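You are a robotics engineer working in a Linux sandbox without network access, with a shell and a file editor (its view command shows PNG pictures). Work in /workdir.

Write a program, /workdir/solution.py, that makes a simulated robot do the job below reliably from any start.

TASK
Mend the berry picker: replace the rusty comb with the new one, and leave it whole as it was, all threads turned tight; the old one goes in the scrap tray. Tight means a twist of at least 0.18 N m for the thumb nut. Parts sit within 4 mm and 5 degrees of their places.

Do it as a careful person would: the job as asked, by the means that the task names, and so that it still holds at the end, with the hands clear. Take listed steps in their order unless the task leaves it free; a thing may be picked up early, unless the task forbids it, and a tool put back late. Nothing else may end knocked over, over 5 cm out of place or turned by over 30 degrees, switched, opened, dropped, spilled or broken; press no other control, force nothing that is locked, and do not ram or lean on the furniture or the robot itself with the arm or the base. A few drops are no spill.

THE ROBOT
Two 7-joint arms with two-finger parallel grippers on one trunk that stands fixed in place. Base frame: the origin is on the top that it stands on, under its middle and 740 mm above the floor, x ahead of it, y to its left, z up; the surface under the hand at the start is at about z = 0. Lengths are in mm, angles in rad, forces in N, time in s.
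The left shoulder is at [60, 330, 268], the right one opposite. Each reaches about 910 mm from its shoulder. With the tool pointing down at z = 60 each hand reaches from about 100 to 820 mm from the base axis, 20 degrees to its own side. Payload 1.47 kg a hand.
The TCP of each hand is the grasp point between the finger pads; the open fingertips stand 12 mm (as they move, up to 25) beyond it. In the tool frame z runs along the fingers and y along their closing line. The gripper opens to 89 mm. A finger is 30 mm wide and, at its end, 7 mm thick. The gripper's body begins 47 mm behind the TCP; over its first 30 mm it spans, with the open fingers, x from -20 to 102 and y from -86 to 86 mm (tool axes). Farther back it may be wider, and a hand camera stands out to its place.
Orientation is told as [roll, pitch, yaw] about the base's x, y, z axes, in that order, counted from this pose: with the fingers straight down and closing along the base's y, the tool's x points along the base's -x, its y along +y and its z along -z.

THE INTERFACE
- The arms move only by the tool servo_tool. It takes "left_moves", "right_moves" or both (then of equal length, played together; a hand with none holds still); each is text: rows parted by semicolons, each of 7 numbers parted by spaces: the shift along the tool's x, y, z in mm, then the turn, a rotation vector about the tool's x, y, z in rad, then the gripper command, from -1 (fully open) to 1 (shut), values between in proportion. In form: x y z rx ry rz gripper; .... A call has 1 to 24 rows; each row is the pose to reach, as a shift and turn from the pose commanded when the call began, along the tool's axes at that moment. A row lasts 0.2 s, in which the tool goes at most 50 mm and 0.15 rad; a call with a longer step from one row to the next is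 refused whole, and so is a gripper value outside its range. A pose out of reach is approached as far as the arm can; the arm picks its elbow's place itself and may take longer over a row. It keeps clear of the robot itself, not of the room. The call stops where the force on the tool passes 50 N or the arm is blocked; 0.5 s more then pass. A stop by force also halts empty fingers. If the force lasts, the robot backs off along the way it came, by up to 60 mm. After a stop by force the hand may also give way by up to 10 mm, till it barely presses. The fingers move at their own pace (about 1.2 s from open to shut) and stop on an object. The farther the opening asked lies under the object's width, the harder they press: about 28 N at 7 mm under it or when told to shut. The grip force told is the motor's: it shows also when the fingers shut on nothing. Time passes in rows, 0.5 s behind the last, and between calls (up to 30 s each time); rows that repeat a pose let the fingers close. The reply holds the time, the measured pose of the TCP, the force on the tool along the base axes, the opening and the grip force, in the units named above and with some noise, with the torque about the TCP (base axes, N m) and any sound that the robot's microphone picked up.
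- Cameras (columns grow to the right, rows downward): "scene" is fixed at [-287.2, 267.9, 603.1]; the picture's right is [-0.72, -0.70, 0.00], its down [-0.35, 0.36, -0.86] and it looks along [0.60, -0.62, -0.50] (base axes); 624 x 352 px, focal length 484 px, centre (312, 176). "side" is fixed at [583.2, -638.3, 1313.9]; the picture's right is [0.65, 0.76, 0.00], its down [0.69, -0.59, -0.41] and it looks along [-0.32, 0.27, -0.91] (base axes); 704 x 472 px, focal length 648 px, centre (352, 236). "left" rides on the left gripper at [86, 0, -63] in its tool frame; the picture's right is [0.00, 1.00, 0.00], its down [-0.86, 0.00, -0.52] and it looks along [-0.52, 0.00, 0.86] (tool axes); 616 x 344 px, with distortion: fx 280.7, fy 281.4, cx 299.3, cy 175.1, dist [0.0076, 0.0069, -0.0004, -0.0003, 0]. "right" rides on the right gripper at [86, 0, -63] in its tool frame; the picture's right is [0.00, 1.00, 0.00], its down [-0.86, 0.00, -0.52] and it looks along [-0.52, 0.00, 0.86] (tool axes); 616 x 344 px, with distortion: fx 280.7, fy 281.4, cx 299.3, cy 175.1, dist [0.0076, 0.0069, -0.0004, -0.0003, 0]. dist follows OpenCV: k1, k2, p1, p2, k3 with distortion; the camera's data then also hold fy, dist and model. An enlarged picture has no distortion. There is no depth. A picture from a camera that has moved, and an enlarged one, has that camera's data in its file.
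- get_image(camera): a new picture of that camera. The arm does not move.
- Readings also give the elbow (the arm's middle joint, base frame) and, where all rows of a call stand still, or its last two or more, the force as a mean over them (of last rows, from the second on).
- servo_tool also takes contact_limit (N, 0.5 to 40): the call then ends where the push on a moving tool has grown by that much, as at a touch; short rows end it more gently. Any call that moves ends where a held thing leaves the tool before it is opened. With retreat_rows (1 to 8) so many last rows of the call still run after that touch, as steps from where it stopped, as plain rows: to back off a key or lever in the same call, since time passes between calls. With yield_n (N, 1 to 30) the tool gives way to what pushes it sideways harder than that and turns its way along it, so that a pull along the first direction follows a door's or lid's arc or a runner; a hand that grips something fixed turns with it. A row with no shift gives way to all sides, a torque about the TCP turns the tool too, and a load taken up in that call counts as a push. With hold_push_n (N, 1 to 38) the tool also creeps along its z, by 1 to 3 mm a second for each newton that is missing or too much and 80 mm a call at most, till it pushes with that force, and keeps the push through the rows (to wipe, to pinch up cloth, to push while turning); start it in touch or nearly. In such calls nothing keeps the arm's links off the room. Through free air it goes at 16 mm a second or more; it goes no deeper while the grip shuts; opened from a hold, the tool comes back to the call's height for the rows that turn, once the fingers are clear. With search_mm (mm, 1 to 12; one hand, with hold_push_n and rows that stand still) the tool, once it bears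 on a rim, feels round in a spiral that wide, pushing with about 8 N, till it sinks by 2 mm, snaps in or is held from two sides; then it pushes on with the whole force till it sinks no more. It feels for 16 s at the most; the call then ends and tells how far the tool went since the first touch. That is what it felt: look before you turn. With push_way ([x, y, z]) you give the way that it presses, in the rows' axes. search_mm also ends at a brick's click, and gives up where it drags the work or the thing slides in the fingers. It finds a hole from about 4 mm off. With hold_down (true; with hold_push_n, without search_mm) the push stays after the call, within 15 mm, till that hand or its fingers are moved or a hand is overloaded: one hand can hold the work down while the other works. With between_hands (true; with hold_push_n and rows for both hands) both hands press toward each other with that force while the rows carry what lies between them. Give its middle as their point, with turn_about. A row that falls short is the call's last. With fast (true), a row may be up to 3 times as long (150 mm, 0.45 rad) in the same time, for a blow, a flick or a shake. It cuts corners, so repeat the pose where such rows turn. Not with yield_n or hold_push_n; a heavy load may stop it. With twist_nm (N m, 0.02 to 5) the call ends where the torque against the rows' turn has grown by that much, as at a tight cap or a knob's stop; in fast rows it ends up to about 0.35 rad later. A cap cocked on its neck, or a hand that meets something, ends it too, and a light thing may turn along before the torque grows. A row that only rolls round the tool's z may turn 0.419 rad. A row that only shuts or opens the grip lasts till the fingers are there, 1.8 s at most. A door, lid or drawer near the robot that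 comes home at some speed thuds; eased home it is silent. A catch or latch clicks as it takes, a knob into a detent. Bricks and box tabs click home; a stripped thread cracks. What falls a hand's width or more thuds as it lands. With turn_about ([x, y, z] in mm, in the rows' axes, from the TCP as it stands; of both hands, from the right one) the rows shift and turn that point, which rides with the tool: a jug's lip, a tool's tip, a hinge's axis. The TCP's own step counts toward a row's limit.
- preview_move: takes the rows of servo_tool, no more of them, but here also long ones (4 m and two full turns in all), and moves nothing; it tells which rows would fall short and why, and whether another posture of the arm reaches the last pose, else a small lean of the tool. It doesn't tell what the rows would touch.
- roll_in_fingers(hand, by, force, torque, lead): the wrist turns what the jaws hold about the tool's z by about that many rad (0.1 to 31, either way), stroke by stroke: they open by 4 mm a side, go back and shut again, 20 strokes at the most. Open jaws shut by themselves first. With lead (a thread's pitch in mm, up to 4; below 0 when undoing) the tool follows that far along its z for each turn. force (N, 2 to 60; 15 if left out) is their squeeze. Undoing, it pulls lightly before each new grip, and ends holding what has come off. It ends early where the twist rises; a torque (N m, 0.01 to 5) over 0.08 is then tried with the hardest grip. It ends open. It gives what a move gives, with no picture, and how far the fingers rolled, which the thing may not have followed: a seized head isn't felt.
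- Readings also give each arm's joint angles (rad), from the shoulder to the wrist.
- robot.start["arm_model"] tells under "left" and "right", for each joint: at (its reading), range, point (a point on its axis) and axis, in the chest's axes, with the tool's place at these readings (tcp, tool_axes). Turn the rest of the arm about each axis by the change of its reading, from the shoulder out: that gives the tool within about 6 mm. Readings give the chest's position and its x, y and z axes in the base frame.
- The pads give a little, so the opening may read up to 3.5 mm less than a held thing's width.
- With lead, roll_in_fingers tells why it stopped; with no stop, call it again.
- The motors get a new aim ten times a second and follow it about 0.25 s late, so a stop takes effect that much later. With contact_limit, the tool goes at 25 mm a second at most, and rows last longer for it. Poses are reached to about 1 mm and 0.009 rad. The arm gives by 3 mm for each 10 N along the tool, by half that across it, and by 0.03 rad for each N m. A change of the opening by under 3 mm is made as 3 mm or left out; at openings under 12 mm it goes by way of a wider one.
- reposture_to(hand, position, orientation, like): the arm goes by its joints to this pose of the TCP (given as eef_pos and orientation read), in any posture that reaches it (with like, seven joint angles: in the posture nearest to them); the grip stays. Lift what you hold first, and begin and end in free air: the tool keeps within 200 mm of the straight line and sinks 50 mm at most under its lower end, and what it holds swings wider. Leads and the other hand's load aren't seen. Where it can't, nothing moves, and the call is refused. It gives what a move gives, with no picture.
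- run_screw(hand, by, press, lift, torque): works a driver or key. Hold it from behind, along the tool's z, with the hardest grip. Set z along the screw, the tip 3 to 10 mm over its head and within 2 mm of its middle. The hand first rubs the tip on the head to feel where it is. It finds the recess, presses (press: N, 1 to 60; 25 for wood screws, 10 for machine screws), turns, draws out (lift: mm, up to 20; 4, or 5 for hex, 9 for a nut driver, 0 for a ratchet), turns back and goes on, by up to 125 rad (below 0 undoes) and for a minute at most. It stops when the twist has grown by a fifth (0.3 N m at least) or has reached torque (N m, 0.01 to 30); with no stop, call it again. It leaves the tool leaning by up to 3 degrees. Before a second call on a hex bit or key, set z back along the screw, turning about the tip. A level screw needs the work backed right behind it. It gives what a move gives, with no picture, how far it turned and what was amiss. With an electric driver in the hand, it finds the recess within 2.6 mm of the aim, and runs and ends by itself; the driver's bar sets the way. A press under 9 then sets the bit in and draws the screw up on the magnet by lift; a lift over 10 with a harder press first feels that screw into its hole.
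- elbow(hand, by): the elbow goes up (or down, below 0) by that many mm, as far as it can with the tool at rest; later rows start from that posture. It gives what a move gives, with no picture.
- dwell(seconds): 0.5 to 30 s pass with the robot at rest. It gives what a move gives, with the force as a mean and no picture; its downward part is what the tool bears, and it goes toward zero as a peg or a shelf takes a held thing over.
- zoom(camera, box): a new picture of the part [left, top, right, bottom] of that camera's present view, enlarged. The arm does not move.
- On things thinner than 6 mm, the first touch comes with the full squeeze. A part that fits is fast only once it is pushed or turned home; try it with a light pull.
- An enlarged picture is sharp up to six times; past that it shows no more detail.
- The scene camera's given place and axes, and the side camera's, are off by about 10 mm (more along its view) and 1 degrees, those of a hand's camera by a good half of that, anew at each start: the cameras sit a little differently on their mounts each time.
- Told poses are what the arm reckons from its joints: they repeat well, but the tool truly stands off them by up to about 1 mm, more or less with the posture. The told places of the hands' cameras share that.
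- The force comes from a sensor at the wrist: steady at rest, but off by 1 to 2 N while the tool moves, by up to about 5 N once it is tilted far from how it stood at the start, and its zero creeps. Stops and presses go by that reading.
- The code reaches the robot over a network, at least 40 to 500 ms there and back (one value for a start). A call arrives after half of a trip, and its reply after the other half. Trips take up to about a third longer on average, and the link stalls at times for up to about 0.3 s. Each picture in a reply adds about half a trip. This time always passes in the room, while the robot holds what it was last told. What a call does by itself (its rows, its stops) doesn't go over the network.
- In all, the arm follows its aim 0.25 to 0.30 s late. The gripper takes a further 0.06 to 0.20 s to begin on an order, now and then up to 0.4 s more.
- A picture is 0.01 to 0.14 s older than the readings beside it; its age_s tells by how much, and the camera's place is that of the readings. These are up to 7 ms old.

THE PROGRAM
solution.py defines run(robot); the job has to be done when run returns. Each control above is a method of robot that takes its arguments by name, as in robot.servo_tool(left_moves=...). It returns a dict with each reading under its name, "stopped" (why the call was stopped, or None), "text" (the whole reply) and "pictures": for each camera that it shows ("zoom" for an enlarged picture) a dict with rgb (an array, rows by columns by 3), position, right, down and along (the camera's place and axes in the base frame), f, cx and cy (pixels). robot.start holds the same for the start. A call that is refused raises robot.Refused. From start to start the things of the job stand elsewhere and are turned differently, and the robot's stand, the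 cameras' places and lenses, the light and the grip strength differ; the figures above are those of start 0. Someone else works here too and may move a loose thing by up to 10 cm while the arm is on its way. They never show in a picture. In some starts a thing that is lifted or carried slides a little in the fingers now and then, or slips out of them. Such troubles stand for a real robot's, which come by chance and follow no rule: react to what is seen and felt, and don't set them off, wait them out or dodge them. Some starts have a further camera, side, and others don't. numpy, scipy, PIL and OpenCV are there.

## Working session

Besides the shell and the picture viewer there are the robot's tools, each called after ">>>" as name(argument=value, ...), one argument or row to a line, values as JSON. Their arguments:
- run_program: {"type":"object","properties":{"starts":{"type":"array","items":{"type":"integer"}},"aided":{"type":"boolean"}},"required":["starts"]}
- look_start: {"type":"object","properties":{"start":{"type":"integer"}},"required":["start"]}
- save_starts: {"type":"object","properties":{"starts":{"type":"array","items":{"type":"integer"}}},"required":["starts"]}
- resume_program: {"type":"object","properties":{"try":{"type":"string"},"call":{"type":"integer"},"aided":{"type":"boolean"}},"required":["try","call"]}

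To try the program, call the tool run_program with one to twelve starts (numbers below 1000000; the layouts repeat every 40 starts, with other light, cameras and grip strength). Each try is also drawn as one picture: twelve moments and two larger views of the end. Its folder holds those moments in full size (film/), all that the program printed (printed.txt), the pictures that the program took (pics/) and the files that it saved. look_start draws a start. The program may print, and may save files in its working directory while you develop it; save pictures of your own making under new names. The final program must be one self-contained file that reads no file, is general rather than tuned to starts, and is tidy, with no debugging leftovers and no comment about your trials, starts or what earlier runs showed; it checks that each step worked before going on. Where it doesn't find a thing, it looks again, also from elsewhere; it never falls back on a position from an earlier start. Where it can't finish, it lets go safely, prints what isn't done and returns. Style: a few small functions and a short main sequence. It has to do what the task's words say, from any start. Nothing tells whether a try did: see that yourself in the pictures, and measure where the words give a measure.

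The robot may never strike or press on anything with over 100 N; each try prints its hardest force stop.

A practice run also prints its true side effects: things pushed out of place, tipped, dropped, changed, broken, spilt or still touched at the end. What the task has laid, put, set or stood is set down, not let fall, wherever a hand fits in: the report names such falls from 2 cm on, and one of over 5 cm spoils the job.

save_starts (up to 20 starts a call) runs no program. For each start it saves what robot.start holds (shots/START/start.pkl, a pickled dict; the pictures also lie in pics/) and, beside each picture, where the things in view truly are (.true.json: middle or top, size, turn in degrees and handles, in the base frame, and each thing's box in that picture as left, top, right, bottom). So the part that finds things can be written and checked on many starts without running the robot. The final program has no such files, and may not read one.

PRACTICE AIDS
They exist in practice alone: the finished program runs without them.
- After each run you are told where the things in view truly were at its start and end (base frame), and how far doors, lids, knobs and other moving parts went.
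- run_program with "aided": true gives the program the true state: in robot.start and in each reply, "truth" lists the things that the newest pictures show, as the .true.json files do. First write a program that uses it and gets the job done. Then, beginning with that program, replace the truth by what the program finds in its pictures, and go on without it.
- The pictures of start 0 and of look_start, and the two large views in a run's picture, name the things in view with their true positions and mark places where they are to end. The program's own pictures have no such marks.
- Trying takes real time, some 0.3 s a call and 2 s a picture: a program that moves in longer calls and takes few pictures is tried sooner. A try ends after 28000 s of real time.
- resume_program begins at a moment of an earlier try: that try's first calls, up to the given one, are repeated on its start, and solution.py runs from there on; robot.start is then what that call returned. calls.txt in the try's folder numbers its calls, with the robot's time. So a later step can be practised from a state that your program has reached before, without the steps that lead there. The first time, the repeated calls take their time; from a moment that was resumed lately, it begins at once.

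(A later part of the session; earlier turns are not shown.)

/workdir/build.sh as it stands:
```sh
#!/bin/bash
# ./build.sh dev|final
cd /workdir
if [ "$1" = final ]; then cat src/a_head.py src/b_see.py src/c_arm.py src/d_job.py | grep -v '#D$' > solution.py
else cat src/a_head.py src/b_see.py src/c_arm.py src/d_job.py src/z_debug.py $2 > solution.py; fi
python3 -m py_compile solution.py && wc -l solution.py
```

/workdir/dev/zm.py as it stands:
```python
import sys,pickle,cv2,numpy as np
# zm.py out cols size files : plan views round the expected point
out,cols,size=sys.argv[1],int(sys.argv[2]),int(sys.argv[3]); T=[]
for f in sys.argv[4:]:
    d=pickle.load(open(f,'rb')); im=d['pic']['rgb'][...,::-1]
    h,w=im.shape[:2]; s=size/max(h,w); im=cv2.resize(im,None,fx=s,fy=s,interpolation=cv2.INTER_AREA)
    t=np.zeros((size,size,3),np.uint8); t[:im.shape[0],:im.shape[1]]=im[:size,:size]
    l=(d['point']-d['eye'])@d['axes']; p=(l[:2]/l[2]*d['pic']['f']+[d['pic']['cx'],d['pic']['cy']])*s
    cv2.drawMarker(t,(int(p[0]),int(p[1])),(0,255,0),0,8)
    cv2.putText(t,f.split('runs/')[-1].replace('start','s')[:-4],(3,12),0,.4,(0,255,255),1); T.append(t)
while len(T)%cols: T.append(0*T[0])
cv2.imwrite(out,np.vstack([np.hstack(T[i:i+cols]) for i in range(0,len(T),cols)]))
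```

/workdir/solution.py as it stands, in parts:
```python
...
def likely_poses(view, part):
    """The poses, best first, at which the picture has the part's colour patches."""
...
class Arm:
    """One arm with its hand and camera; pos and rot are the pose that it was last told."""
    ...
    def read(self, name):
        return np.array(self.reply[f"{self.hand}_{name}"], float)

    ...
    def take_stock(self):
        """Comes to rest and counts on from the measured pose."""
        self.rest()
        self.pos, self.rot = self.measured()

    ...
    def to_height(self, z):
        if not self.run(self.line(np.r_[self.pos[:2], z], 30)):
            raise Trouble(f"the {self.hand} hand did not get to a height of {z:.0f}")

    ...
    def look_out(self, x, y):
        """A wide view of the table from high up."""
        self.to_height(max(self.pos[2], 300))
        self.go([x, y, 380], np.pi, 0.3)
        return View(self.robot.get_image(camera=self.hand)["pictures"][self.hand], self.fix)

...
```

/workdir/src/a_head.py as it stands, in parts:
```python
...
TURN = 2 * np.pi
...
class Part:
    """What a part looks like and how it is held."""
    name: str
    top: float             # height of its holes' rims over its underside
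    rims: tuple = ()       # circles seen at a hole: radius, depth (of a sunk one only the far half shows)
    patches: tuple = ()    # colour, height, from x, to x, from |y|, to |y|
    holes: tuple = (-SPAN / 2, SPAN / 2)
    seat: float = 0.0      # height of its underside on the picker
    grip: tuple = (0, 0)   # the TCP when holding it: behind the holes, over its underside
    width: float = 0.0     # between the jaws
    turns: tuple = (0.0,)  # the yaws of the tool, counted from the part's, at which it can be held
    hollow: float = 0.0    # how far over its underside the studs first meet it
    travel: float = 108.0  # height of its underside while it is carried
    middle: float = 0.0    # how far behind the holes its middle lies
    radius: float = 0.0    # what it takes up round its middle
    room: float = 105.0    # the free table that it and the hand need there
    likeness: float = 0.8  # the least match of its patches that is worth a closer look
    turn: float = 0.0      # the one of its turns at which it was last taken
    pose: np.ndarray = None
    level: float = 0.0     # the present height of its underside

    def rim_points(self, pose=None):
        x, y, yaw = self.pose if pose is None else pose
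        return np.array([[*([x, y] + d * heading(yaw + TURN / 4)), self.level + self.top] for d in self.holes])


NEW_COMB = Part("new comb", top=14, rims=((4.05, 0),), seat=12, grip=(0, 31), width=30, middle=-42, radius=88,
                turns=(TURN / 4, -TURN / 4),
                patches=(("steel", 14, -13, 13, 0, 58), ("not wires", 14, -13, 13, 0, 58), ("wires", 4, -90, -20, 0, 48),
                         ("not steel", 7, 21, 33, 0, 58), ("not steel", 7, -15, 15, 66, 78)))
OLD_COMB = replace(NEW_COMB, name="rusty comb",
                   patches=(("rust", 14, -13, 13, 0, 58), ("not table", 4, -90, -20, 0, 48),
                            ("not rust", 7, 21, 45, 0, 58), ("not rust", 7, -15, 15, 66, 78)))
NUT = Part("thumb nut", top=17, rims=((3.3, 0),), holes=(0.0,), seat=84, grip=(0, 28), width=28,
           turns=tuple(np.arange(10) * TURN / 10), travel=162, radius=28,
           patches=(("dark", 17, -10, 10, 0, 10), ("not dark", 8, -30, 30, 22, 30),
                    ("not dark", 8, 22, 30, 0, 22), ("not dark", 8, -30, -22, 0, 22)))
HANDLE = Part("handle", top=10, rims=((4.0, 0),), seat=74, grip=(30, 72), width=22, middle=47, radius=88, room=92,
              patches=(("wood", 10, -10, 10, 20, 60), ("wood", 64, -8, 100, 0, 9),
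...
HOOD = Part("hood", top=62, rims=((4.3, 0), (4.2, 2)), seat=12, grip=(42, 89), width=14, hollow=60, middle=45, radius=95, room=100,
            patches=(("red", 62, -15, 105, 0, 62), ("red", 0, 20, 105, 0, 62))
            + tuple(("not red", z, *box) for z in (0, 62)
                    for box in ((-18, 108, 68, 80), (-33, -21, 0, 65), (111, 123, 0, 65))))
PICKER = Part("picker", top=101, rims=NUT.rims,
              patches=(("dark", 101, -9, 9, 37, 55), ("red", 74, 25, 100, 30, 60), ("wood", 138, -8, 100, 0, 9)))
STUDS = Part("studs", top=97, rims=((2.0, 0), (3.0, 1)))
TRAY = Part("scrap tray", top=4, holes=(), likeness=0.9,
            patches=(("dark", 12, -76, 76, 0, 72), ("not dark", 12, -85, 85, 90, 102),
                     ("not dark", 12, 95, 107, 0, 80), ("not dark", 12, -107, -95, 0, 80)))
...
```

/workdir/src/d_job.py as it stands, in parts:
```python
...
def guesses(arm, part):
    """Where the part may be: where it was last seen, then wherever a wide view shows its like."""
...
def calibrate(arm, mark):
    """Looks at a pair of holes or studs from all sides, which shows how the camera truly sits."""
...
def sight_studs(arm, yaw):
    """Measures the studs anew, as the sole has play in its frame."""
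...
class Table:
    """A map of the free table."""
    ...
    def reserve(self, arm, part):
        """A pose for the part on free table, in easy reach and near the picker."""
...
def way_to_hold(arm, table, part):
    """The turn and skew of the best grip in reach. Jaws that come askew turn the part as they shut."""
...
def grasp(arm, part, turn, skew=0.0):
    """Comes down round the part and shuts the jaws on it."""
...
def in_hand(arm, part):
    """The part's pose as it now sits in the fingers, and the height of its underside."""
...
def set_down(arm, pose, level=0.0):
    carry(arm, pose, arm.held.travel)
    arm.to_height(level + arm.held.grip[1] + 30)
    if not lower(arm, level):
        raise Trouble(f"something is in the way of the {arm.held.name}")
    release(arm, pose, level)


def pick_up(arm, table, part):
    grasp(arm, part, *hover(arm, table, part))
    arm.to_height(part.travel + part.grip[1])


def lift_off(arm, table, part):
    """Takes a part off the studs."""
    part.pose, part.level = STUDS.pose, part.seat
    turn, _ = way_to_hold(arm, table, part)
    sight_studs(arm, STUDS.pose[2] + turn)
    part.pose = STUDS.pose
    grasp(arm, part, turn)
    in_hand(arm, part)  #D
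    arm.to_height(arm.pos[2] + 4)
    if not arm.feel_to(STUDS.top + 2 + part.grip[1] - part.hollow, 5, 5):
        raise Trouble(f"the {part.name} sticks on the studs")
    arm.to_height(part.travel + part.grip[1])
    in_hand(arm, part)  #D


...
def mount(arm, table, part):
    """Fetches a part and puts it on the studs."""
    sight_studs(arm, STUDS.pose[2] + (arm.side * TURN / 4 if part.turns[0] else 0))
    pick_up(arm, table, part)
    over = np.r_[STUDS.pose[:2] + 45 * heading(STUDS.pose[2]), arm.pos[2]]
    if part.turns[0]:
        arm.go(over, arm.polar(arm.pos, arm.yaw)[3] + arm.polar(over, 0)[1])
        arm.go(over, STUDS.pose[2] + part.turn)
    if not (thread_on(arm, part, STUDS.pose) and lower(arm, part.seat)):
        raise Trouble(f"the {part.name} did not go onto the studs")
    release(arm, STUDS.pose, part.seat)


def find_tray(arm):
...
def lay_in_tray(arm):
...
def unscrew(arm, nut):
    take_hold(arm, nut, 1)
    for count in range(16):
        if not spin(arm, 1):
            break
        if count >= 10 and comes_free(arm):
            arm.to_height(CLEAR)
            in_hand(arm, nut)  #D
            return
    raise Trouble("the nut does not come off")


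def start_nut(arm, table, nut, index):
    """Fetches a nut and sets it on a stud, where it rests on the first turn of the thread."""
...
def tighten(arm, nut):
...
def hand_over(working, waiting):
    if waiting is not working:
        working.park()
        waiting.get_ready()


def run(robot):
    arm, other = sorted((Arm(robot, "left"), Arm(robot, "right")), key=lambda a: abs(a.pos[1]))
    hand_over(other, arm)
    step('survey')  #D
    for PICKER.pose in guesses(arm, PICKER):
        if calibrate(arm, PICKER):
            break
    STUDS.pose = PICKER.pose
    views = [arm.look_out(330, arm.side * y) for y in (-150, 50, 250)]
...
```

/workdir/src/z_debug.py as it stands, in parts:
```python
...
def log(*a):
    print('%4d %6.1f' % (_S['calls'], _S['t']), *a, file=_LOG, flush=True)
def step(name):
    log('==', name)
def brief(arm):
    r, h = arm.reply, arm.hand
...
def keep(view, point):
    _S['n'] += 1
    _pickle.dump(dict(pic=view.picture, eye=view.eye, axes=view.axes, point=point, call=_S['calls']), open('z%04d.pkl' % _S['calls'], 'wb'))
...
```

View /tmp/m.png

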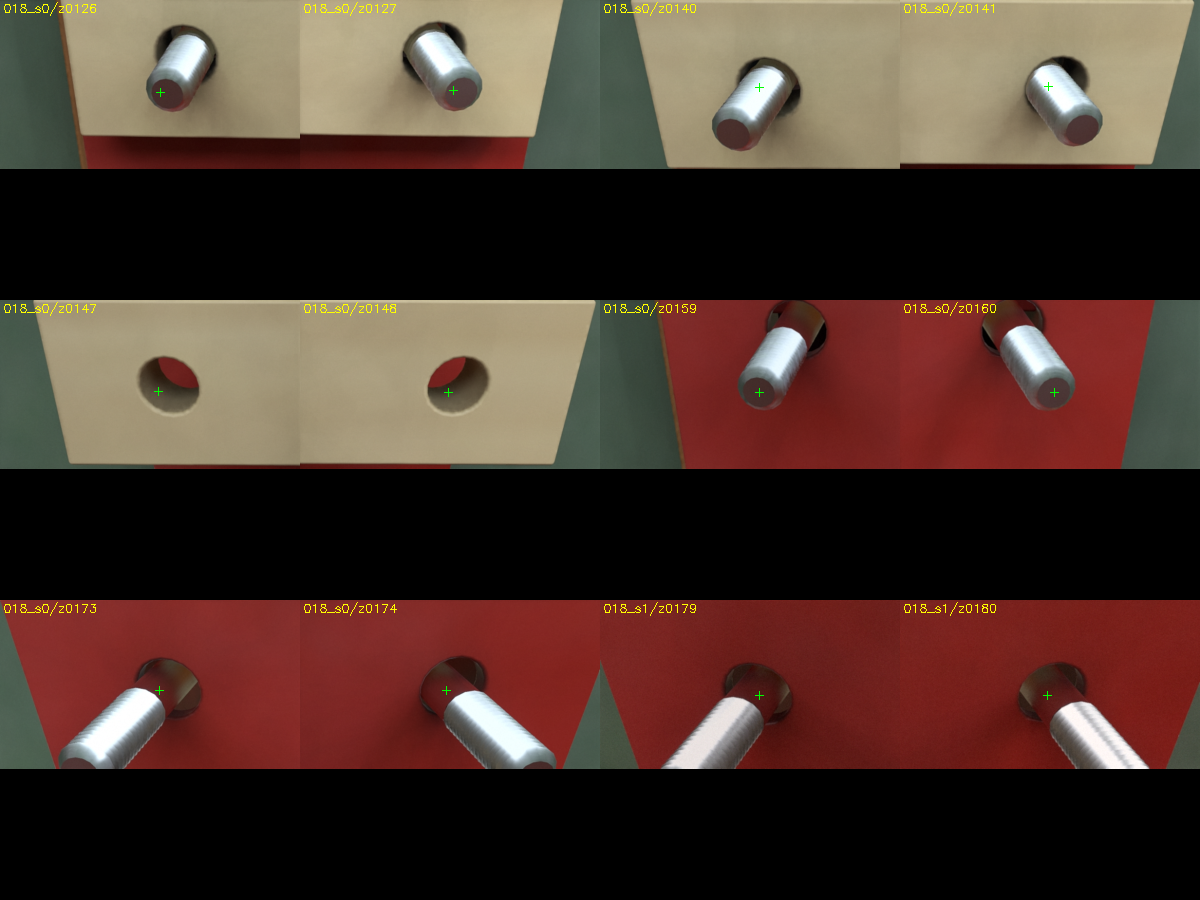

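```bash
cd /workdir && python3 - <<'E'
p='src/d_job.py'; s=open(p).read()
s=s.replace("""    grasp(arm, part, turn)
    in_hand(arm, part)  #D
""","""    grasp(arm, part, turn)
""")
s=s.replace("""    arm.to_height(part.travel + part.grip[1])
    in_hand(arm, part)  #D
""","""    arm.to_height(part.travel + part.grip[1])
    dbg_in_hand(arm, part)  #D
""")
s=s.replace("            in_hand(arm, nut)  #D","            dbg_in_hand(arm, nut)  #D")
s=s.replace("""    sight_studs(arm, STUDS.pose[2] + (arm.side * TURN / 4 if part.turns[0] else 0))
""","""    sight_studs(arm, STUDS.pose[2] + (way_to_hold(arm, table, part) or part.turns)[0])
""")
i=s.index("def run(robot):")
s=s[:i]+'''def survey(arm):
    for PICKER.pose in guesses(arm, PICKER):
        if calibrate(arm, PICKER):
            break
    STUDS.pose = PICKER.pose
    views = [arm.look_out(330, arm.side * y) for y in (-150, 50, 250)]
    table = Table(views)
    NEW_COMB.pose = likely_poses(views[0], NEW_COMB)[0][1]
    TRAY.pose = likely_poses(views[0], TRAY)[0][1]
    for nut, point in zip(NUTS, STUDS.rim_points()):
        nut.pose, nut.level = np.r_[point[:2], 0], NUT.seat
    for part in (HOOD, HANDLE, *NUTS):
        part.spot = table.reserve(arm, part)
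    return table


def scrap(arm, other, table):
    scrapper = min((arm, other), key=lambda a: np.linalg.norm(TRAY.pose[:2] - a.shoulder))
    hand_over(arm, scrapper)
    if scrapper is not arm:
        calibrate(scrapper, STUDS)
    find_tray(scrapper)
    lift_off(scrapper, table, OLD_COMB)
    lay_in_tray(scrapper)
    hand_over(scrapper, arm)


def run(robot):
    arm, other = sorted((Arm(robot, "left"), Arm(robot, "right")), key=lambda a: abs(a.pos[1]))
    table = None
    if step('survey', locals()):
        hand_over(other, arm)
        table = survey(arm)
    arm, other, table = restore(robot, arm, other, table)
    for nut in NUTS:
        if step('nut off', locals()):
            unscrew(arm, nut)
            set_down(arm, nut.spot)
    for part in (HANDLE, HOOD):
        if step(part.name + ' off', locals()):
            lift_off(arm, table, part)
            set_down(arm, part.spot)
    if step('looks', locals()):
        dbg_lookouts(arm)
    if step('scrap', locals()):
        scrap(arm, other, table)
    for part in (NEW_COMB, HOOD, HANDLE):
        if step(part.name + ' on', locals()):
            mount(arm, table, part)
    for index, nut in enumerate(NUTS):
        if step('nut on', locals()):
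            start_nut(arm, table, nut, index)
        if step('tighten', locals()):
            tighten(arm, nut)
    step('done', locals())
    arm.look_out(330, 0)
'''
open(p,'w').write(s)
p='src/a_head.py'; s=open(p).read()
s=s.replace("""    pose: np.ndarray = None
""","""    spot: np.ndarray = None
    pose: np.ndarray = None
""")
s=s.replace("""HANDLE = Part(""","""NUTS = (replace(NUT), replace(NUT))
HANDLE = Part(""")
open(p,'w').write(s)
p='src/z_debug.py'; s=open(p).read()
s=s.replace("""def step(name):
    log('==', name)
""","""_RESUME = None   # (state file, step number)
def _parts(): return dict(new=NEW_COMB, old=OLD_COMB, n0=NUTS[0], n1=NUTS[1], handle=HANDLE, hood=HOOD, tray=TRAY, studs=STUDS, picker=PICKER)
def step(name, L):
    k = _S['step'] = _S.get('step', -1) + 1
    if _RESUME and k < _RESUME[1]: return False
    log('==', k, name)
    arms = [(a.hand, a.fix, a.grip, (a.first[0], a.first[1].as_quat(), a.first[2]), a.shoulder) for a in (L['arm'], L['other'])]
    _pickle.dump(dict(arms=arms, table=L['table'] and L['table'].__dict__, calls=_S['calls'],
                      parts={n: {f: getattr(p, f) for f in ('pose', 'level', 'spot', 'turn')} for n, p in _parts().items()}), open('state%02d.pkl' % k, 'wb'))
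    return True
def restore(robot, arm, other, table):
    if not _RESUME: return arm, other, table
    d = _pickle.load(open(_RESUME[0], 'rb')); out = []
    for hand, fix, grip, first, shoulder in d['arms']:
        a = arm if arm.hand == hand else other
        a.fix, a.grip, a.first, a.shoulder = fix, grip, (first[0], Rotation.from_quat(first[1]), first[2]), shoulder; a.take_stock(); out.append(a)
    table = Table.__new__(Table); table.__dict__.update(d['table'])
    for n, p in _parts().items(): p.__dict__.update(d['parts'][n])
    return *out, table
def dbg_in_hand(arm, part):
    try: in_hand(arm, part)
    except Trouble as e: log('  (dbg)', e)
def dbg_lookouts(arm):
    for y in (-150, 50, 250):
        keep(arm.look_out(330, arm.side * y), np.array([330, arm.side * y, 0.]))
""")
open(p,'w').write(s)
E
cat > resume.sh <<'E'
#!/bin/bash
# ./resume.sh 019_start0 step  -> builds solution.py that resumes at that step, prints the call
cd /workdir; f=/workdir/runs/$1/state$(printf %02d $2).pkl
echo "_RESUME = ('$f', $2)" > /tmp/extra.py; [ -n "$3" ] && cat $3 >> /tmp/extra.py; ./build.sh dev /tmp/extra.py
python3 -c "import pickle;print('call',pickle.load(open('$f','rb'))['calls'])"
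E
chmod +x resume.sh; ./build.sh dev
```

```text
817 solution.py
```

>>> run_program(
  starts=[0,1],
  aided=true,
)

```text
start 0: the program ran to its end; ended at 748 s after 384 calls; force stops 0; side effects: bp handle is still touched; picture: runs/019_start0/film.png
truly, at the start (base frame, mm): new comb middle [307.0, -287.0, 7.0], turned -89.0 degrees; picker hood middle [215.0, -100.0, 51.0], turned -90.0 degrees; picker handle middle [217.0, -100.0, 106.0], turned -90.0 degrees; thumb nut middle [170.0, -54.0, 92.0], turned -90.0 degrees; thumb nut middle [170.0, -146.0, 92.0], turned -90.0 degrees; rusty comb middle [128.0, -100.0, 19.0], turned -90.0 degrees; scrap tray top [222.0, -539.0, 4.0], turned -76.0 degrees; picker leaflet middle [541.0, -199.0, 133.0], turned -86.0 degrees; berry punnet middle [570.0, 200.0, 35.0], turned -90.0 degrees; scrap tray middle [222.0, -539.0, 11.0], turned -76.0 degrees; picker sole middle [215.0, -100.0, 49.0], turned -90.0 degrees; berry punnet middle [570.0, -700.0, 35.0], turned -90.0 degrees
truly, at the end (base frame, mm): new comb middle [128.0, -100.0, 19.0], turned -90.0 degrees; picker hood middle [215.0, -99.0, 51.0], turned -90.0 degrees; picker handle middle [218.0, -99.0, 107.0], turned -90.0 degrees; thumb nut middle [360.0, 222.0, 9.0], turned 44.0 degrees; thumb nut middle [303.0, 185.0, 9.0], turned 69.0 degrees; rusty comb middle [215.0, -538.0, 11.0], turned -75.0 degrees; scrap tray top [222.0, -539.0, 4.0], turned -76.0 degrees; picker sole middle [214.0, -99.0, 49.0], turned -90.0 degrees; picker leaflet middle [541.0, -199.0, 133.0], turned -86.0 degrees
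Traceback (most recent call last):
  File "solution.py", line 814, in run
    _run(_Spy(robot))
    ~~~~^^^^^^^^^^^^^
  File "solution.py", line 746, in run
    mount(arm, table, part)
    ~~~~~^^^^^^^^^^^^^^^^^^
  File "solution.py", line 581, in mount
    raise Trouble(f"the {part.name} did not go onto the studs")
<run_path>.Trouble: the handle did not go onto the studs

start 1: the program ran to its end; ended at 455 s after 216 calls; force stops 0; side effects: bp comb old is still touched; picture: runs/019_start1/film.png
truly, at the start (base frame, mm): new comb middle [181.0, 65.0, 7.0], turned -9.0 degrees; picker hood middle [265.0, 250.0, 51.0], turned -90.0 degrees; picker handle middle [267.0, 250.0, 106.0], turned -90.0 degrees; thumb nut middle [220.0, 296.0, 92.0], turned -90.0 degrees; thumb nut middle [220.0, 204.0, 92.0], turned -90.0 degrees; rusty comb middle [178.0, 250.0, 19.0], turned -90.0 degrees; scrap tray top [188.0, -144.0, 4.0], turned -87.0 degrees; berry punnet middle [620.0, 550.0, 35.0], turned -90.0 degrees; picker leaflet middle [576.0, 172.0, 133.0], turned -92.0 degrees; picker sole middle [265.0, 250.0, 49.0], turned -90.0 degrees; scrap tray middle [188.0, -144.0, 11.0], turned -87.0 degrees
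truly, at the end (base frame, mm): new comb middle [181.0, 65.0, 7.0], turned -9.0 degrees; picker hood middle [348.0, 61.0, 39.0], turned -111.0 degrees; picker handle middle [391.0, -129.0, 32.0], turned -133.0 degrees; thumb nut middle [334.0, -310.0, 9.0], turned -148.0 degrees; thumb nut middle [380.0, -256.0, 9.0], turned -125.0 degrees; rusty comb middle [179.0, 249.0, 36.0], turned -90.0 degrees; scrap tray top [188.0, -144.0, 4.0], turned -87.0 degrees; picker sole middle [266.0, 250.0, 49.0], turned -90.0 degrees; picker leaflet middle [576.0, 172.0, 133.0], turned -92.0 degrees; scrap tray middle [188.0, -144.0, 11.0], turned -87.0 degrees
))
    ~~~~^^^^^^^^^^^^^
  File "solution.py", line 743, in run
    scrap(arm, other, table)
    ~~~~~^^^^^^^^^^^^^^^^^^^
  File "solution.py", line 720, in scrap
    lift_off(scrapper, table, OLD_COMB)
    ~~~~~~~~^^^^^^^^^^^^^^^^^^^^^^^^^^^
  File "solution.py", line 556, in lift_off
    raise Trouble(f"the {part.name} sticks on the studs")
<run_path>.Trouble: the rusty comb sticks on the studs
```

```bash
cd /workdir; cat > lg.sh <<'E'
#!/bin/bash
# lg.sh run from-pattern [n] [width]
awk -v p="$2" '$0~p{f=1} f' /workdir/runs/$1/log.txt | grep -v -E ' spin |  stop |TRUE (picker leaf|scrap)' | sed -E 's/stopped in row/STOP/; s/the force on the tool changed by as much as was asked; the commanded pose now lies.*//; s/, / /g; s/ +/ /g' | cut -c1-${4:-170} | head -${3:-60}
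E
chmod +x lg.sh; ./lg.sh 019_start0 '== 4' 150 | grep -v TRUE
```

```text
 147 398.4 == 4 hood off
 148 398.4 way hood 0.0 0
 152 403.1 holes studs 0.60 [[0.61 0.31] [0.6 0.23]] [[0.12 -0.25] [0.12 -0.25]] 92.0
 156 409.9 exact [-1.52 0.61 -0.5 ] [ 0.002 -0.002 -0.001]
 158 412.4 exact [-0.32 0.21 -0.6 ] [ 0.002 -0.002 -0.001]
 160 414.8 exact [ 0.68 -0.19 0.4 ] [-0.003 0.004 -0.001]
 161 417.9 feel 101.0 True [212.1 -98.4 101.3] [-0.005 0.004 -0.003] F[0.0 0.0 -0.7] T[0.0 0.01 -0.01] w31.1 g0.0 
 162 419.7 grasp hood [212.0 -98.2 101.1] [-0.003 0.004 -0.003] F[-0.2 0.1 -0.5] T[-0.03 0.0 0.0] w14.0 g27.5 
 164 422.7 feel 128 True [212.3 -97.8 128.5] [-0.003 0.005 -0.003] F[-0.3 0.1 -2.3] T[-0.01 -0.01 0.0] w14.0 g27.9 
 169 426.8 holes hood 0.69 [[0.71 0.26] [0.67 0.21]] [[-1.38 1.38] [-1.0 0.62]] 91.25
 169 426.8 in hand hood [[1.06 1.03 0.77] [0.68 1.03 0.77]] [211.8 -98.1 197.5] [-0.003 0.005 -0.003] F[-0.3 0.3 -2.3] T[-0.03 0.0 -0.01] w14.0 g27.8 
 172 433.5 feel 95.0 True [198.7 97.9 94.5] [-0.003 -0.002 0.293] F[-0.3 0.5 -2.1] T[-0.08 -0.01 -0.01] w14.0 g27.9 
 174 437.0 feel 86.0 False [198.5 98.2 89.3] [-0.003 -0.002 0.295] F[-0.2 0.5 -0.6] T[0.01 0.1 -0.02] w14.0 g28.5 
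 176 440.4 == 5 looks
 185 454.7 == 6 scrap
 214 494.9 holes studs 0.54 [[0.53 0.28] [0.56 0.3]] [[0.25 1.5] [0.12 -0.75]] 89.75
 214 494.9 holes studs 0.51 [[0.51 0.29] [0.55 0.3]] [[0.38 1.0] [0.38 -2.38]] 88.63
 214 494.9 holes studs 0.43 [[0.46 0.29] [0.42 0.29]] [[-2.12 2.25] [-1.88 -0.38]] 89.38
 214 494.9 holes studs 0.42 [[0.4 0.26] [0.44 0.31]] [[-3.12 1.0] [-2.88 -1.0]] 90.0
 214 494.9 holes studs 0.40 [[0.37 0.28] [0.45 0.31]] [[-1.0 -2.25] [-0.88 -4.62]] 89.63
 214 494.9 holes studs 0.42 [[0.47 0.42] [0.37 0.34]] [[-2.25 -0.62] [1.38 -2.75]] 89.96
 214 494.9 fix 6 [-1.79 1.67 -4.46] [-1.3 13.1 9.2] worst 3.86 [ 168.53 -144.91 96.96 169.23 -53.09 97. ]
 214 494.9 holes studs 0.56 [[0.55 0.23] [0.57 0.2]] [[-0.25 0.0] [-0.25 0.0]] 91.83
 214 494.9 holes studs 0.56 [[0.56 0.27] [0.56 0.22]] [[0.12 0.12] [0.25 -0.12]] 91.58
 214 494.9 holes studs 0.49 [[0.51 0.24] [0.47 0.24]] [[0.0 0.0] [-0.12 0.12]] 91.95
 214 494.9 holes studs 0.46 [[0.43 0.28] [0.49 0.26]] [[0.12 0.0] [-0.12 0.0]] 91.83
 214 494.9 holes studs 0.39 [[0.36 0.28] [0.43 0.25]] [[0.12 0.0] [-0.12 -0.25]] 91.58
 214 494.9 holes studs 0.43 [[0.49 0.41] [0.38 0.38]] [[0.0 -0.12] [4.12 0.75]] 92.83
 214 494.9 fix 6 [-1.62 1.84 -4.41] [-0.3 12.3 10. ] worst 3.96 [ 168.51 -144.89 96.94 169.23 -53.07 97.01]
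 218 505.1 lookout tray [(0.99 [219.0 -537.0 0.26]) (0.99 [219.0 -537.0 3.4])]
 219 505.1 way rusty comb -1.57 0
 223 514.5 holes studs 0.49 [[0.48 0.25] [0.5 0.27]] [[0.0 0.38] [0.0 0.0]] 91.63
 227 521.7 exact [ 0.13 -0.81 0.4 ] [-0.003 0. -0. ]
 229 524.1 exact [ 0.33 -0.31 -0.4 ] [-0.003 0. -0. ]
 231 526.5 exact [-0.07 0.29 -0.3 ] [ 0.004 -0. -0. ]
 232 529.5 feel 43.0 True [168.7 -98.5 43.5] [0.0 0.002 -1.579] F[-0.1 0.0 -0.3] T[0.0 -0.02 0.01] w45.5 g0.0 
 233 531.3 grasp rusty comb [168.6 -98.6 43.3] [0.0 0.004 -1.579] F[0.0 0.2 -0.1] T[-0.01 0.03 0.0] w32.0 g28.1 
 235 536.7 feel 130.0 True [169.0 -98.2 130.2] [0.0 0.004 -1.579] F[0.2 0.0 -2.0] T[-0.01 0.01 0.0] w32.0 g27.5 
 240 540.5 holes rusty comb 0.75 [[0.76 0.21] [0.73 0.28]] [[-1.62 1.75] [-1.12 0.38]] 90.63
 240 540.5 in hand rusty comb [[-0.25 -1.63 1.29] [-0.25 -1.11 1.29]] [168.8 -99.0 138.9] [0.0 0.002 -1.579] F[0.0 0.0 -1.7] T[0.02 -0.03 -0.01] w32.0 g27.4 
 244 550.5 feel 41 True [254.5 -527.1 40.8] [-0.002 0.003 -1.312] F[-0.1 -0.1 -1.9] T[0.04 -0.04 -0.01] w32.0 g27.4 
 246 554.1 feel 32 False [254.2 -526.9 35.4] [-0.002 0.003 -1.312] F[-0.2 0.0 -1.6] T[0.01 -0.06 -0.01] w32.0 g27.4 
 253 572.4 == 7 new comb on
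 254 572.4 way new comb 1.57 0
 258 578.4 holes studs 0.44 [[0.52 0.3] [0.37 0.19]] [[0.75 1.5] [0.25 1.88]] 92.37
 259 578.4 way new comb 1.57 0
 265 586.9 holes new comb 0.79 [[0.81 0.3] [0.78 0.38]] [[1.38 0.38] [-0.75 0.12]] 91.77
 270 592.1 holes new comb 0.78 [[0.8 0.17] [0.77 0.19]] [[0.12 0.12] [0.12 -0.12]] 91.75
 274 598.3 exact [0.76 0.35 0. ] [ 0. -0.003 0.001]
 276 600.7 exact [ 0.06 -0.45 0. ] [ 0. -0.003 0.001]
 278 603.1 exact [ 0.16 -0.45 0. ] [0.006 0.002 0.001]
 279 606.2 feel 31.0 True [348.7 -284.7 30.7] [0.002 -0.006 1.595] F[-0.2 0.6 -0.4] T[-0.06 -0.01 0.0] w46.4 g0.0 
 280 608.1 grasp new comb [348.8 -284.6 31.4] [0.005 -0.002 1.595] F[-0.5 0.6 0.0] T[-0.27 -0.05 0.02] w32.0 g28.2 
 289 618.8 holes new comb 0.60 [[0.57 0.15] [0.63 0.18]] [[-0.12 0.62] [0.38 -0.12]] 91.25
 289 618.8 in hand new comb [[-0.91 0.16 0.68] [-0.91 -0.34 0.68]] [169.6 -95.6 131.3] [0.0 0.003 1.568] F[-0.2 0.2 -1.9] T[-0.03 -0.07 0.0] w32.0 g27.7 
 291 622.2 exact [-0.18 -0.19 0.11] [-0.003 -0. -0.006]
 293 624.6 exact [ 0.52 0.51 -0.59] [-0.003 -0. 0.002]
 295 627.0 exact [-0.18 -0.19 0.51] [0.004 0.005 0.002]
 296 629.7 feel 123.2 True [169.5 -98.4 123.0] [0.005 -0.004 1.576] F[-0.4 0.3 -1.8] T[-0.03 -0.11 0.0] w32.0 g27.8 
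 297 633.6 feel 49 True [170.0 -97.9 48.7] [0.005 -0.004 1.576] F[-0.1 0.2 -2.0] T[-0.04 -0.06 0.01] w32.0 g27.7 
 299 637.4 feel 40 False [169.9 -98.6 43.4] [0.005 -0.002 1.576] F[-0.4 0.2 -1.4] T[-0.09 -0.07 0.0] w32.0 g28.2 
 301 640.7 == 8 hood on
 302 640.7 way hood 0.0 0
 306 645.9 holes studs 0.58 [[0.61 0.42] [0.55 0.42]] [[0.12 -0.25] [0.38 -0.12]] 92.13
 307 645.9 way hood 0.0 0
 313 653.2 holes hood 0.75 [[0.77 0.18] [0.72 0.25]] [[-0.75 1.12] [-0.38 1.12]] 91.89
 318 658.0 holes hood 0.73 [[0.75 0.12] [0.7 0.12]] [[0.25 0.12] [0.25 -0.12]] 91.76
 322 664.0 exact [-0.66 0.27 0.6 ] [ 0.002 -0.001 -0.004]
 324 666.5 exact [ 0.04 -0.43 -0.4 ] [ 0.002 -0.001 0.005]
 326 668.9 exact [ 0.04 -0.43 0.5 ] [ 0.002 -0.001 0.005]
 327 672.1 feel 89.0 True [197.8 99.2 89.0] [0.002 -0.002 0.297] F[-0.2 0.5 -0.3] T[-0.07 -0.04 0.01] w30.4 g0.0 
 328 673.9 grasp hood [197.8 99.2 89.2] [0.002 -0.002 0.29] F[-0.6 0.5 -0.3] T[-0.13 -0.08 -0.01] w14.0 g28.2 
 335 682.3 holes hood 0.68 [[0.71 0.23] [0.65 0.25]] [[-0.5 0.88] [-0.5 0.38]] 91.5
 335 682.3 in hand hood [[0.29 0.64 0.51] [0.29 0.64 0.51]] [210.8 -96.9 131.1] [-0.004 0.002 -0.007] F[-0.2 0.6 -2.0] T[-0.08 -0.02 0.01] w14.0 g27.9 
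 337 685.7 exact [-0.2 -0.16 -0.01] [-0.004 0.002 -0.002]
 339 688.1 exact [-0.2 0.24 -0.81] [ 0.002 -0.003 -0.002]
 341 690.6 exact [-0.3 0.14 -0.01] [ 0.002 -0.003 -0.002]
 342 693.1 feel 121.0 True [211.7 -97.6 121.0] [0.002 -0.003 -0.007] F[-0.1 0.5 -2.1] T[-0.06 -0.01 0.0] w14.0 g27.5 
 343 694.5 feel 107 True [211.8 -98.1 107.3] [0.002 -0.003 -0.007] F[-0.3 0.5 -1.8] T[-0.06 -0.03 0.02] w14.0 g27.5 
 345 698.2 feel 98 False [212.0 -98.2 101.1] [0.002 -0.002 -0.007] F[-0.1 0.4 -0.4] T[-0.06 -0.01 0.02] w14.0 g28.3 
 347 701.5 == 9 handle on
 348 701.5 way handle 0.0 0
 352 704.2 holes studs 0.61 [[0.62 0.3] [0.61 0.25]] [[0.12 0.0] [0.0 -0.12]] 91.87
 353 704.2 way handle 0.0 0
 359 712.0 holes handle 0.82 [[0.82 0.3] [0.82 0.25]] [[0.62 1.5] [0.5 1.25]] 91.89
 364 717.0 holes handle 0.82 [[0.83 0.3] [0.81 0.33]] [[-0.12 0.12] [0.12 -0.12]] 91.65
 368 723.1 exact [-0.69 0.83 0. ] [-0. -0.003 -0.002]
 370 725.5 exact [0.21 0.03 0. ] [-0. -0.003 -0.002]
 371 728.6 feel 72.0 True [384.0 89.3 71.8] [0.003 0.004 0.723] F[-0.1 0.4 -0.3] T[-0.05 -0.03 0.01] w38.3 g0.1 
 372 730.5 grasp handle [384.1 89.3 72.1] [0.001 0.004 0.723] F[-0.2 0.0 -0.3] T[0.0 -0.06 -0.01] w22.0 g27.2 
 379 738.9 holes handle 0.72 [[0.74 0.28] [0.76 0.27]] [[-4.88 2.62] [-4.62 -0.88]] 88.5
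 379 738.9 in hand handle [[2.98 1.05 5.15] [2.73 1.05 5.15]] [201.4 -98.6 173.9] [0.0 0.012 0.004] F[-0.3 0.3 -1.1] T[-0.05 -0.05 0.0] w22.0 g27.5 
 381 742.3 exact [ 0.01 -0.16 0.49] [ 0. 0. -0.004]
 382 744.8 feel 168.6 True [202.4 -98.6 168.2] [0.0 0.0 -0.005] F[-0.4 0.1 -1.1] T[0.0 -0.07 0.0] w22.0 g28.3 
 384 748.0 feel 152 False [202.2 -99.0 153.5] [0.0 -0.003 -0.005] F[-0.4 0.3 -0.1] T[-0.04 -0.11 0.0] w22.0 g28.6 
 384 748.0 Traceback (most recent call last):
 File "solution.py" line 814 in run
 _run(_Spy(robot))
 ~~~~^^^^^^^^^^^^^
 File "solution.py" line 746 in run
```

```bash
cd /workdir && ./lg.sh 019_start1 '== 4' 60 | grep -v TRUE
```

```text
 157 377.4 == 4 hood off
 158 377.4 way hood 0.0 0
 162 382.4 holes studs 0.62 [[0.6 0.2] [0.63 0.27]] [[-0.12 0.0] [-0.12 0.0]] 92.0
 166 387.8 exact [-0.93 -0.93 -0.6 ] [-0.002 -0.002 0.005]
 168 389.9 exact [-0.23 0.37 0.3 ] [-0.002 -0.002 -0.004]
 170 391.9 exact [0.27 0.17 0. ] [0.007 0. 0.005]
 171 394.7 feel 101.0 True [261.9 250.4 100.7] [0.005 0.001 0.015] F[0.1 0.0 -0.2] T[0.01 0.05 0.02] w31.1 g0.1 
 172 396.4 grasp hood [261.9 250.4 100.9] [0.005 0.0 0.015] F[0.2 0.1 0.0] T[0.0 0.05 0.0] w14.0 g26.8 
 174 399.0 feel 128 True [261.9 250.4 128.2] [0.007 0.002 0.016] F[0.0 -0.2 -1.8] T[0.03 0.03 0.01] w14.0 g27.9 
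 179 402.7 holes hood 0.66 [[0.69 0.2] [0.64 0.19]] [[-0.62 0.25] [-0.62 0.25]] 92.0
 179 402.7 in hand hood [[0.62 0.26 0.0] [0.62 0.26 0.0]] [261.8 250.5 196.7] [0.002 0.003 0.016] F[-0.3 -0.1 -1.9] T[0.01 -0.01 0.01] w14.0 g27.4 
 182 408.4 feel 95.0 True [345.2 60.6 95.2] [0.002 -0.002 -0.368] F[-0.2 0.1 -2.1] T[-0.01 0.0 0.02] w14.0 g28.1 
 184 411.9 feel 86.0 False [345.0 61.5 89.0] [0.004 0.0 -0.368] F[0.1 0.2 -0.1] T[0.12 0.05 0.0] w14.0 g28.3 
 186 414.9 == 5 looks
 195 427.5 == 6 scrap
 198 430.1 lookout tray [(0.92 [186.0 -147.0 4.84]) (0.92 [186.0 -147.0 1.7])]
 199 430.1 way rusty comb -1.57 0
 203 437.6 holes studs 0.44 [[0.37 0.21] [0.51 0.21]] [[0.25 -0.12] [0.25 -0.12]] 92.0
 207 442.9 exact [ 0.22 -0.02 -0.5 ] [-0.004 0.003 -0.005]
 209 444.9 exact [0.02 0.08 0.4 ] [-0.002 -0.005 0.004]
 211 447.0 exact [ 0.12 -0.32 -0.7 ] [ 0.005 0.005 -0.005]
 212 449.7 feel 43.0 True [219.8 248.9 43.4] [-0.005 0.005 -1.564] F[-0.3 -0.2 -0.3] T[0.04 -0.03 0.02] w46.5 g0.1 
 213 451.3 grasp rusty comb [219.6 249.0 43.2] [-0.007 0.006 -1.564] F[-0.7 0.0 0.0] T[0.04 -0.01 0.04] w31.9 g28.1 
 216 455.1 feel 130.0 False [219.8 248.6 61.6] [-0.002 0.004 -1.565] F[-0.3 -0.5 -1.8] T[0.08 -0.07 0.02] w31.9 g27.9 
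 216 455.1 Traceback (most recent call last):
 File "solution.py" line 814 in run
 _run(_Spy(robot))
 ~~~~^^^^^^^^^^^^^
 File "solution.py" line 743 in run
 scrap(arm other table)
 ~~~~~^^^^^^^^^^^^^^^^^^^
 File "solution.py" line 720 in scrap
 lift_off(scrapper table OLD_COMB)
 ~~~~~~~~^^^^^^^^^^^^^^^^^^^^^^^^^^^
 File "solution.py" line 556 in lift_off
 raise Trouble(f"the {part.name} sticks on the studs")
<run_path>.Trouble: the rusty comb sticks on the studs

 216 455.1 == end
```

```bash
cd /workdir && grep -E 'TRUE picker handle' runs/019_start0/log.txt | tail -8; grep -E ' stop ' runs/019_start1/log.txt | tail -1 | cut -c1-700; grep -E 'TRUE (rusty|picker sole)' runs/019_start1/log.txt | tail -8; grep -E 'TRUE (rusty|new|picker sole)' runs/019_start0/log.txt | tail -22; python3 dev/zm.py /tmp/m.png 4 300 runs/019_start0/z0{213,214,239,240,257,258,288,289,334,335,378,379}.pkl
```

```text
 372  730.5      TRUE picker handle (396.0, 100.0, 32.0) -49.0 0
 373  732.2      TRUE picker handle (396.0, 100.0, 139.0) -49.0 0
 374  735.1      TRUE picker handle (216.0, -99.0, 134.0) -90.0 2
 375  736.1      TRUE picker handle (216.0, -99.0, 128.0) -90.0 2
 376  737.5      TRUE picker handle (216.0, -99.0, 127.0) -90.0 2
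 380  741.0      TRUE picker handle (218.0, -99.0, 130.0) -90.0 1
 382  744.8      TRUE picker handle (218.0, -99.0, 122.0) -90.0 1
 383  746.7      TRUE picker handle (218.0, -99.0, 107.0) -90.0 1
 215  454.0   stop right [219.6, 248.8, 61.6] [-0.002, 0.004, -1.564] F[-0.4, -0.3, -1.9] T[0.04, -0.07, 0.02] w31.9 g27.8 stopped in row 5 (right hand): the force on the tool changed by as much as was asked; the commanded pose now lies on the row's line, as far along as the tool got
  61  129.0      TRUE rusty comb (178.0, 249.0, 19.0) -90.0 0
  99  249.7      TRUE picker sole (265.0, 250.0, 49.0) -89.0 0
 103  283.0      TRUE rusty comb (178.0, 249.0, 19.0) -89.0 0
 173  397.3      TRUE rusty comb (178.0, 249.0, 17.0) -90.0 4
 213  451.3      TRUE rusty comb (179.0, 249.0, 18.0) -90.0 2
 214  452.2      TRUE rusty comb (179.0, 249.0, 21.0) -90.0 2
 215  454.0      TRUE rusty comb (179.0, 249.0, 36.0) -90.0 3
 215  454.0      TRUE picker sole (266.0, 250.0, 49.0) -90.0 0
 234  532.4      TRUE rusty comb (127.0, -98.0, 22.0) -90.0 1
 235  536.7      TRUE rusty comb (127.0, -98.0, 106.0) -90.0 1
 236  537.7      TRUE rusty comb (127.0, -99.0, 115.0) -90.0 1
 237  539.1      TRUE rusty comb (127.0, -99.0, 114.0) -90.0 1
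 242  547.1      TRUE rusty comb (215.0, -538.0, 115.0) -75.0 1
 243  548.6      TRUE rusty comb (215.0, -538.0, 40.0) -75.0 1
 244  550.5      TRUE rusty comb (215.0, -538.0, 16.0) -75.0 1
 245  552.8      TRUE rusty comb (215.0, -538.0, 11.0) -75.0 1
 247  555.8      TRUE rusty comb (215.0, -538.0, 11.0) -75.0 0
 281  610.0      TRUE new comb (306.0, -286.0, 115.0) -89.0 0
 282  612.7      TRUE new comb (174.0, -94.0, 114.0) -94.0 1
 283  613.7      TRUE new comb (173.0, -97.0, 114.0) -90.0 1
 284  615.0      TRUE new comb (128.0, -97.0, 114.0) -90.0 1
 285  616.1      TRUE new comb (128.0, -97.0, 107.0) -90.0 1
 290  620.9      TRUE new comb (127.0, -99.0, 106.0) -90.0 1
 292  623.3      TRUE new comb (128.0, -99.0, 106.0) -90.0 1
 294  625.7      TRUE new comb (127.0, -99.0, 106.0) -90.0 0
 295  627.0      TRUE new comb (127.0, -99.0, 107.0) -90.0 0
 296  629.7      TRUE new comb (127.0, -99.0, 99.0) -90.0 0
 297  633.6      TRUE new comb (128.0, -99.0, 24.0) -90.0 0
 298  636.1      TRUE new comb (128.0, -100.0, 19.0) -90.0 0
 300  638.9      TRUE new comb (128.0, -100.0, 16.0) -90.0 6
```

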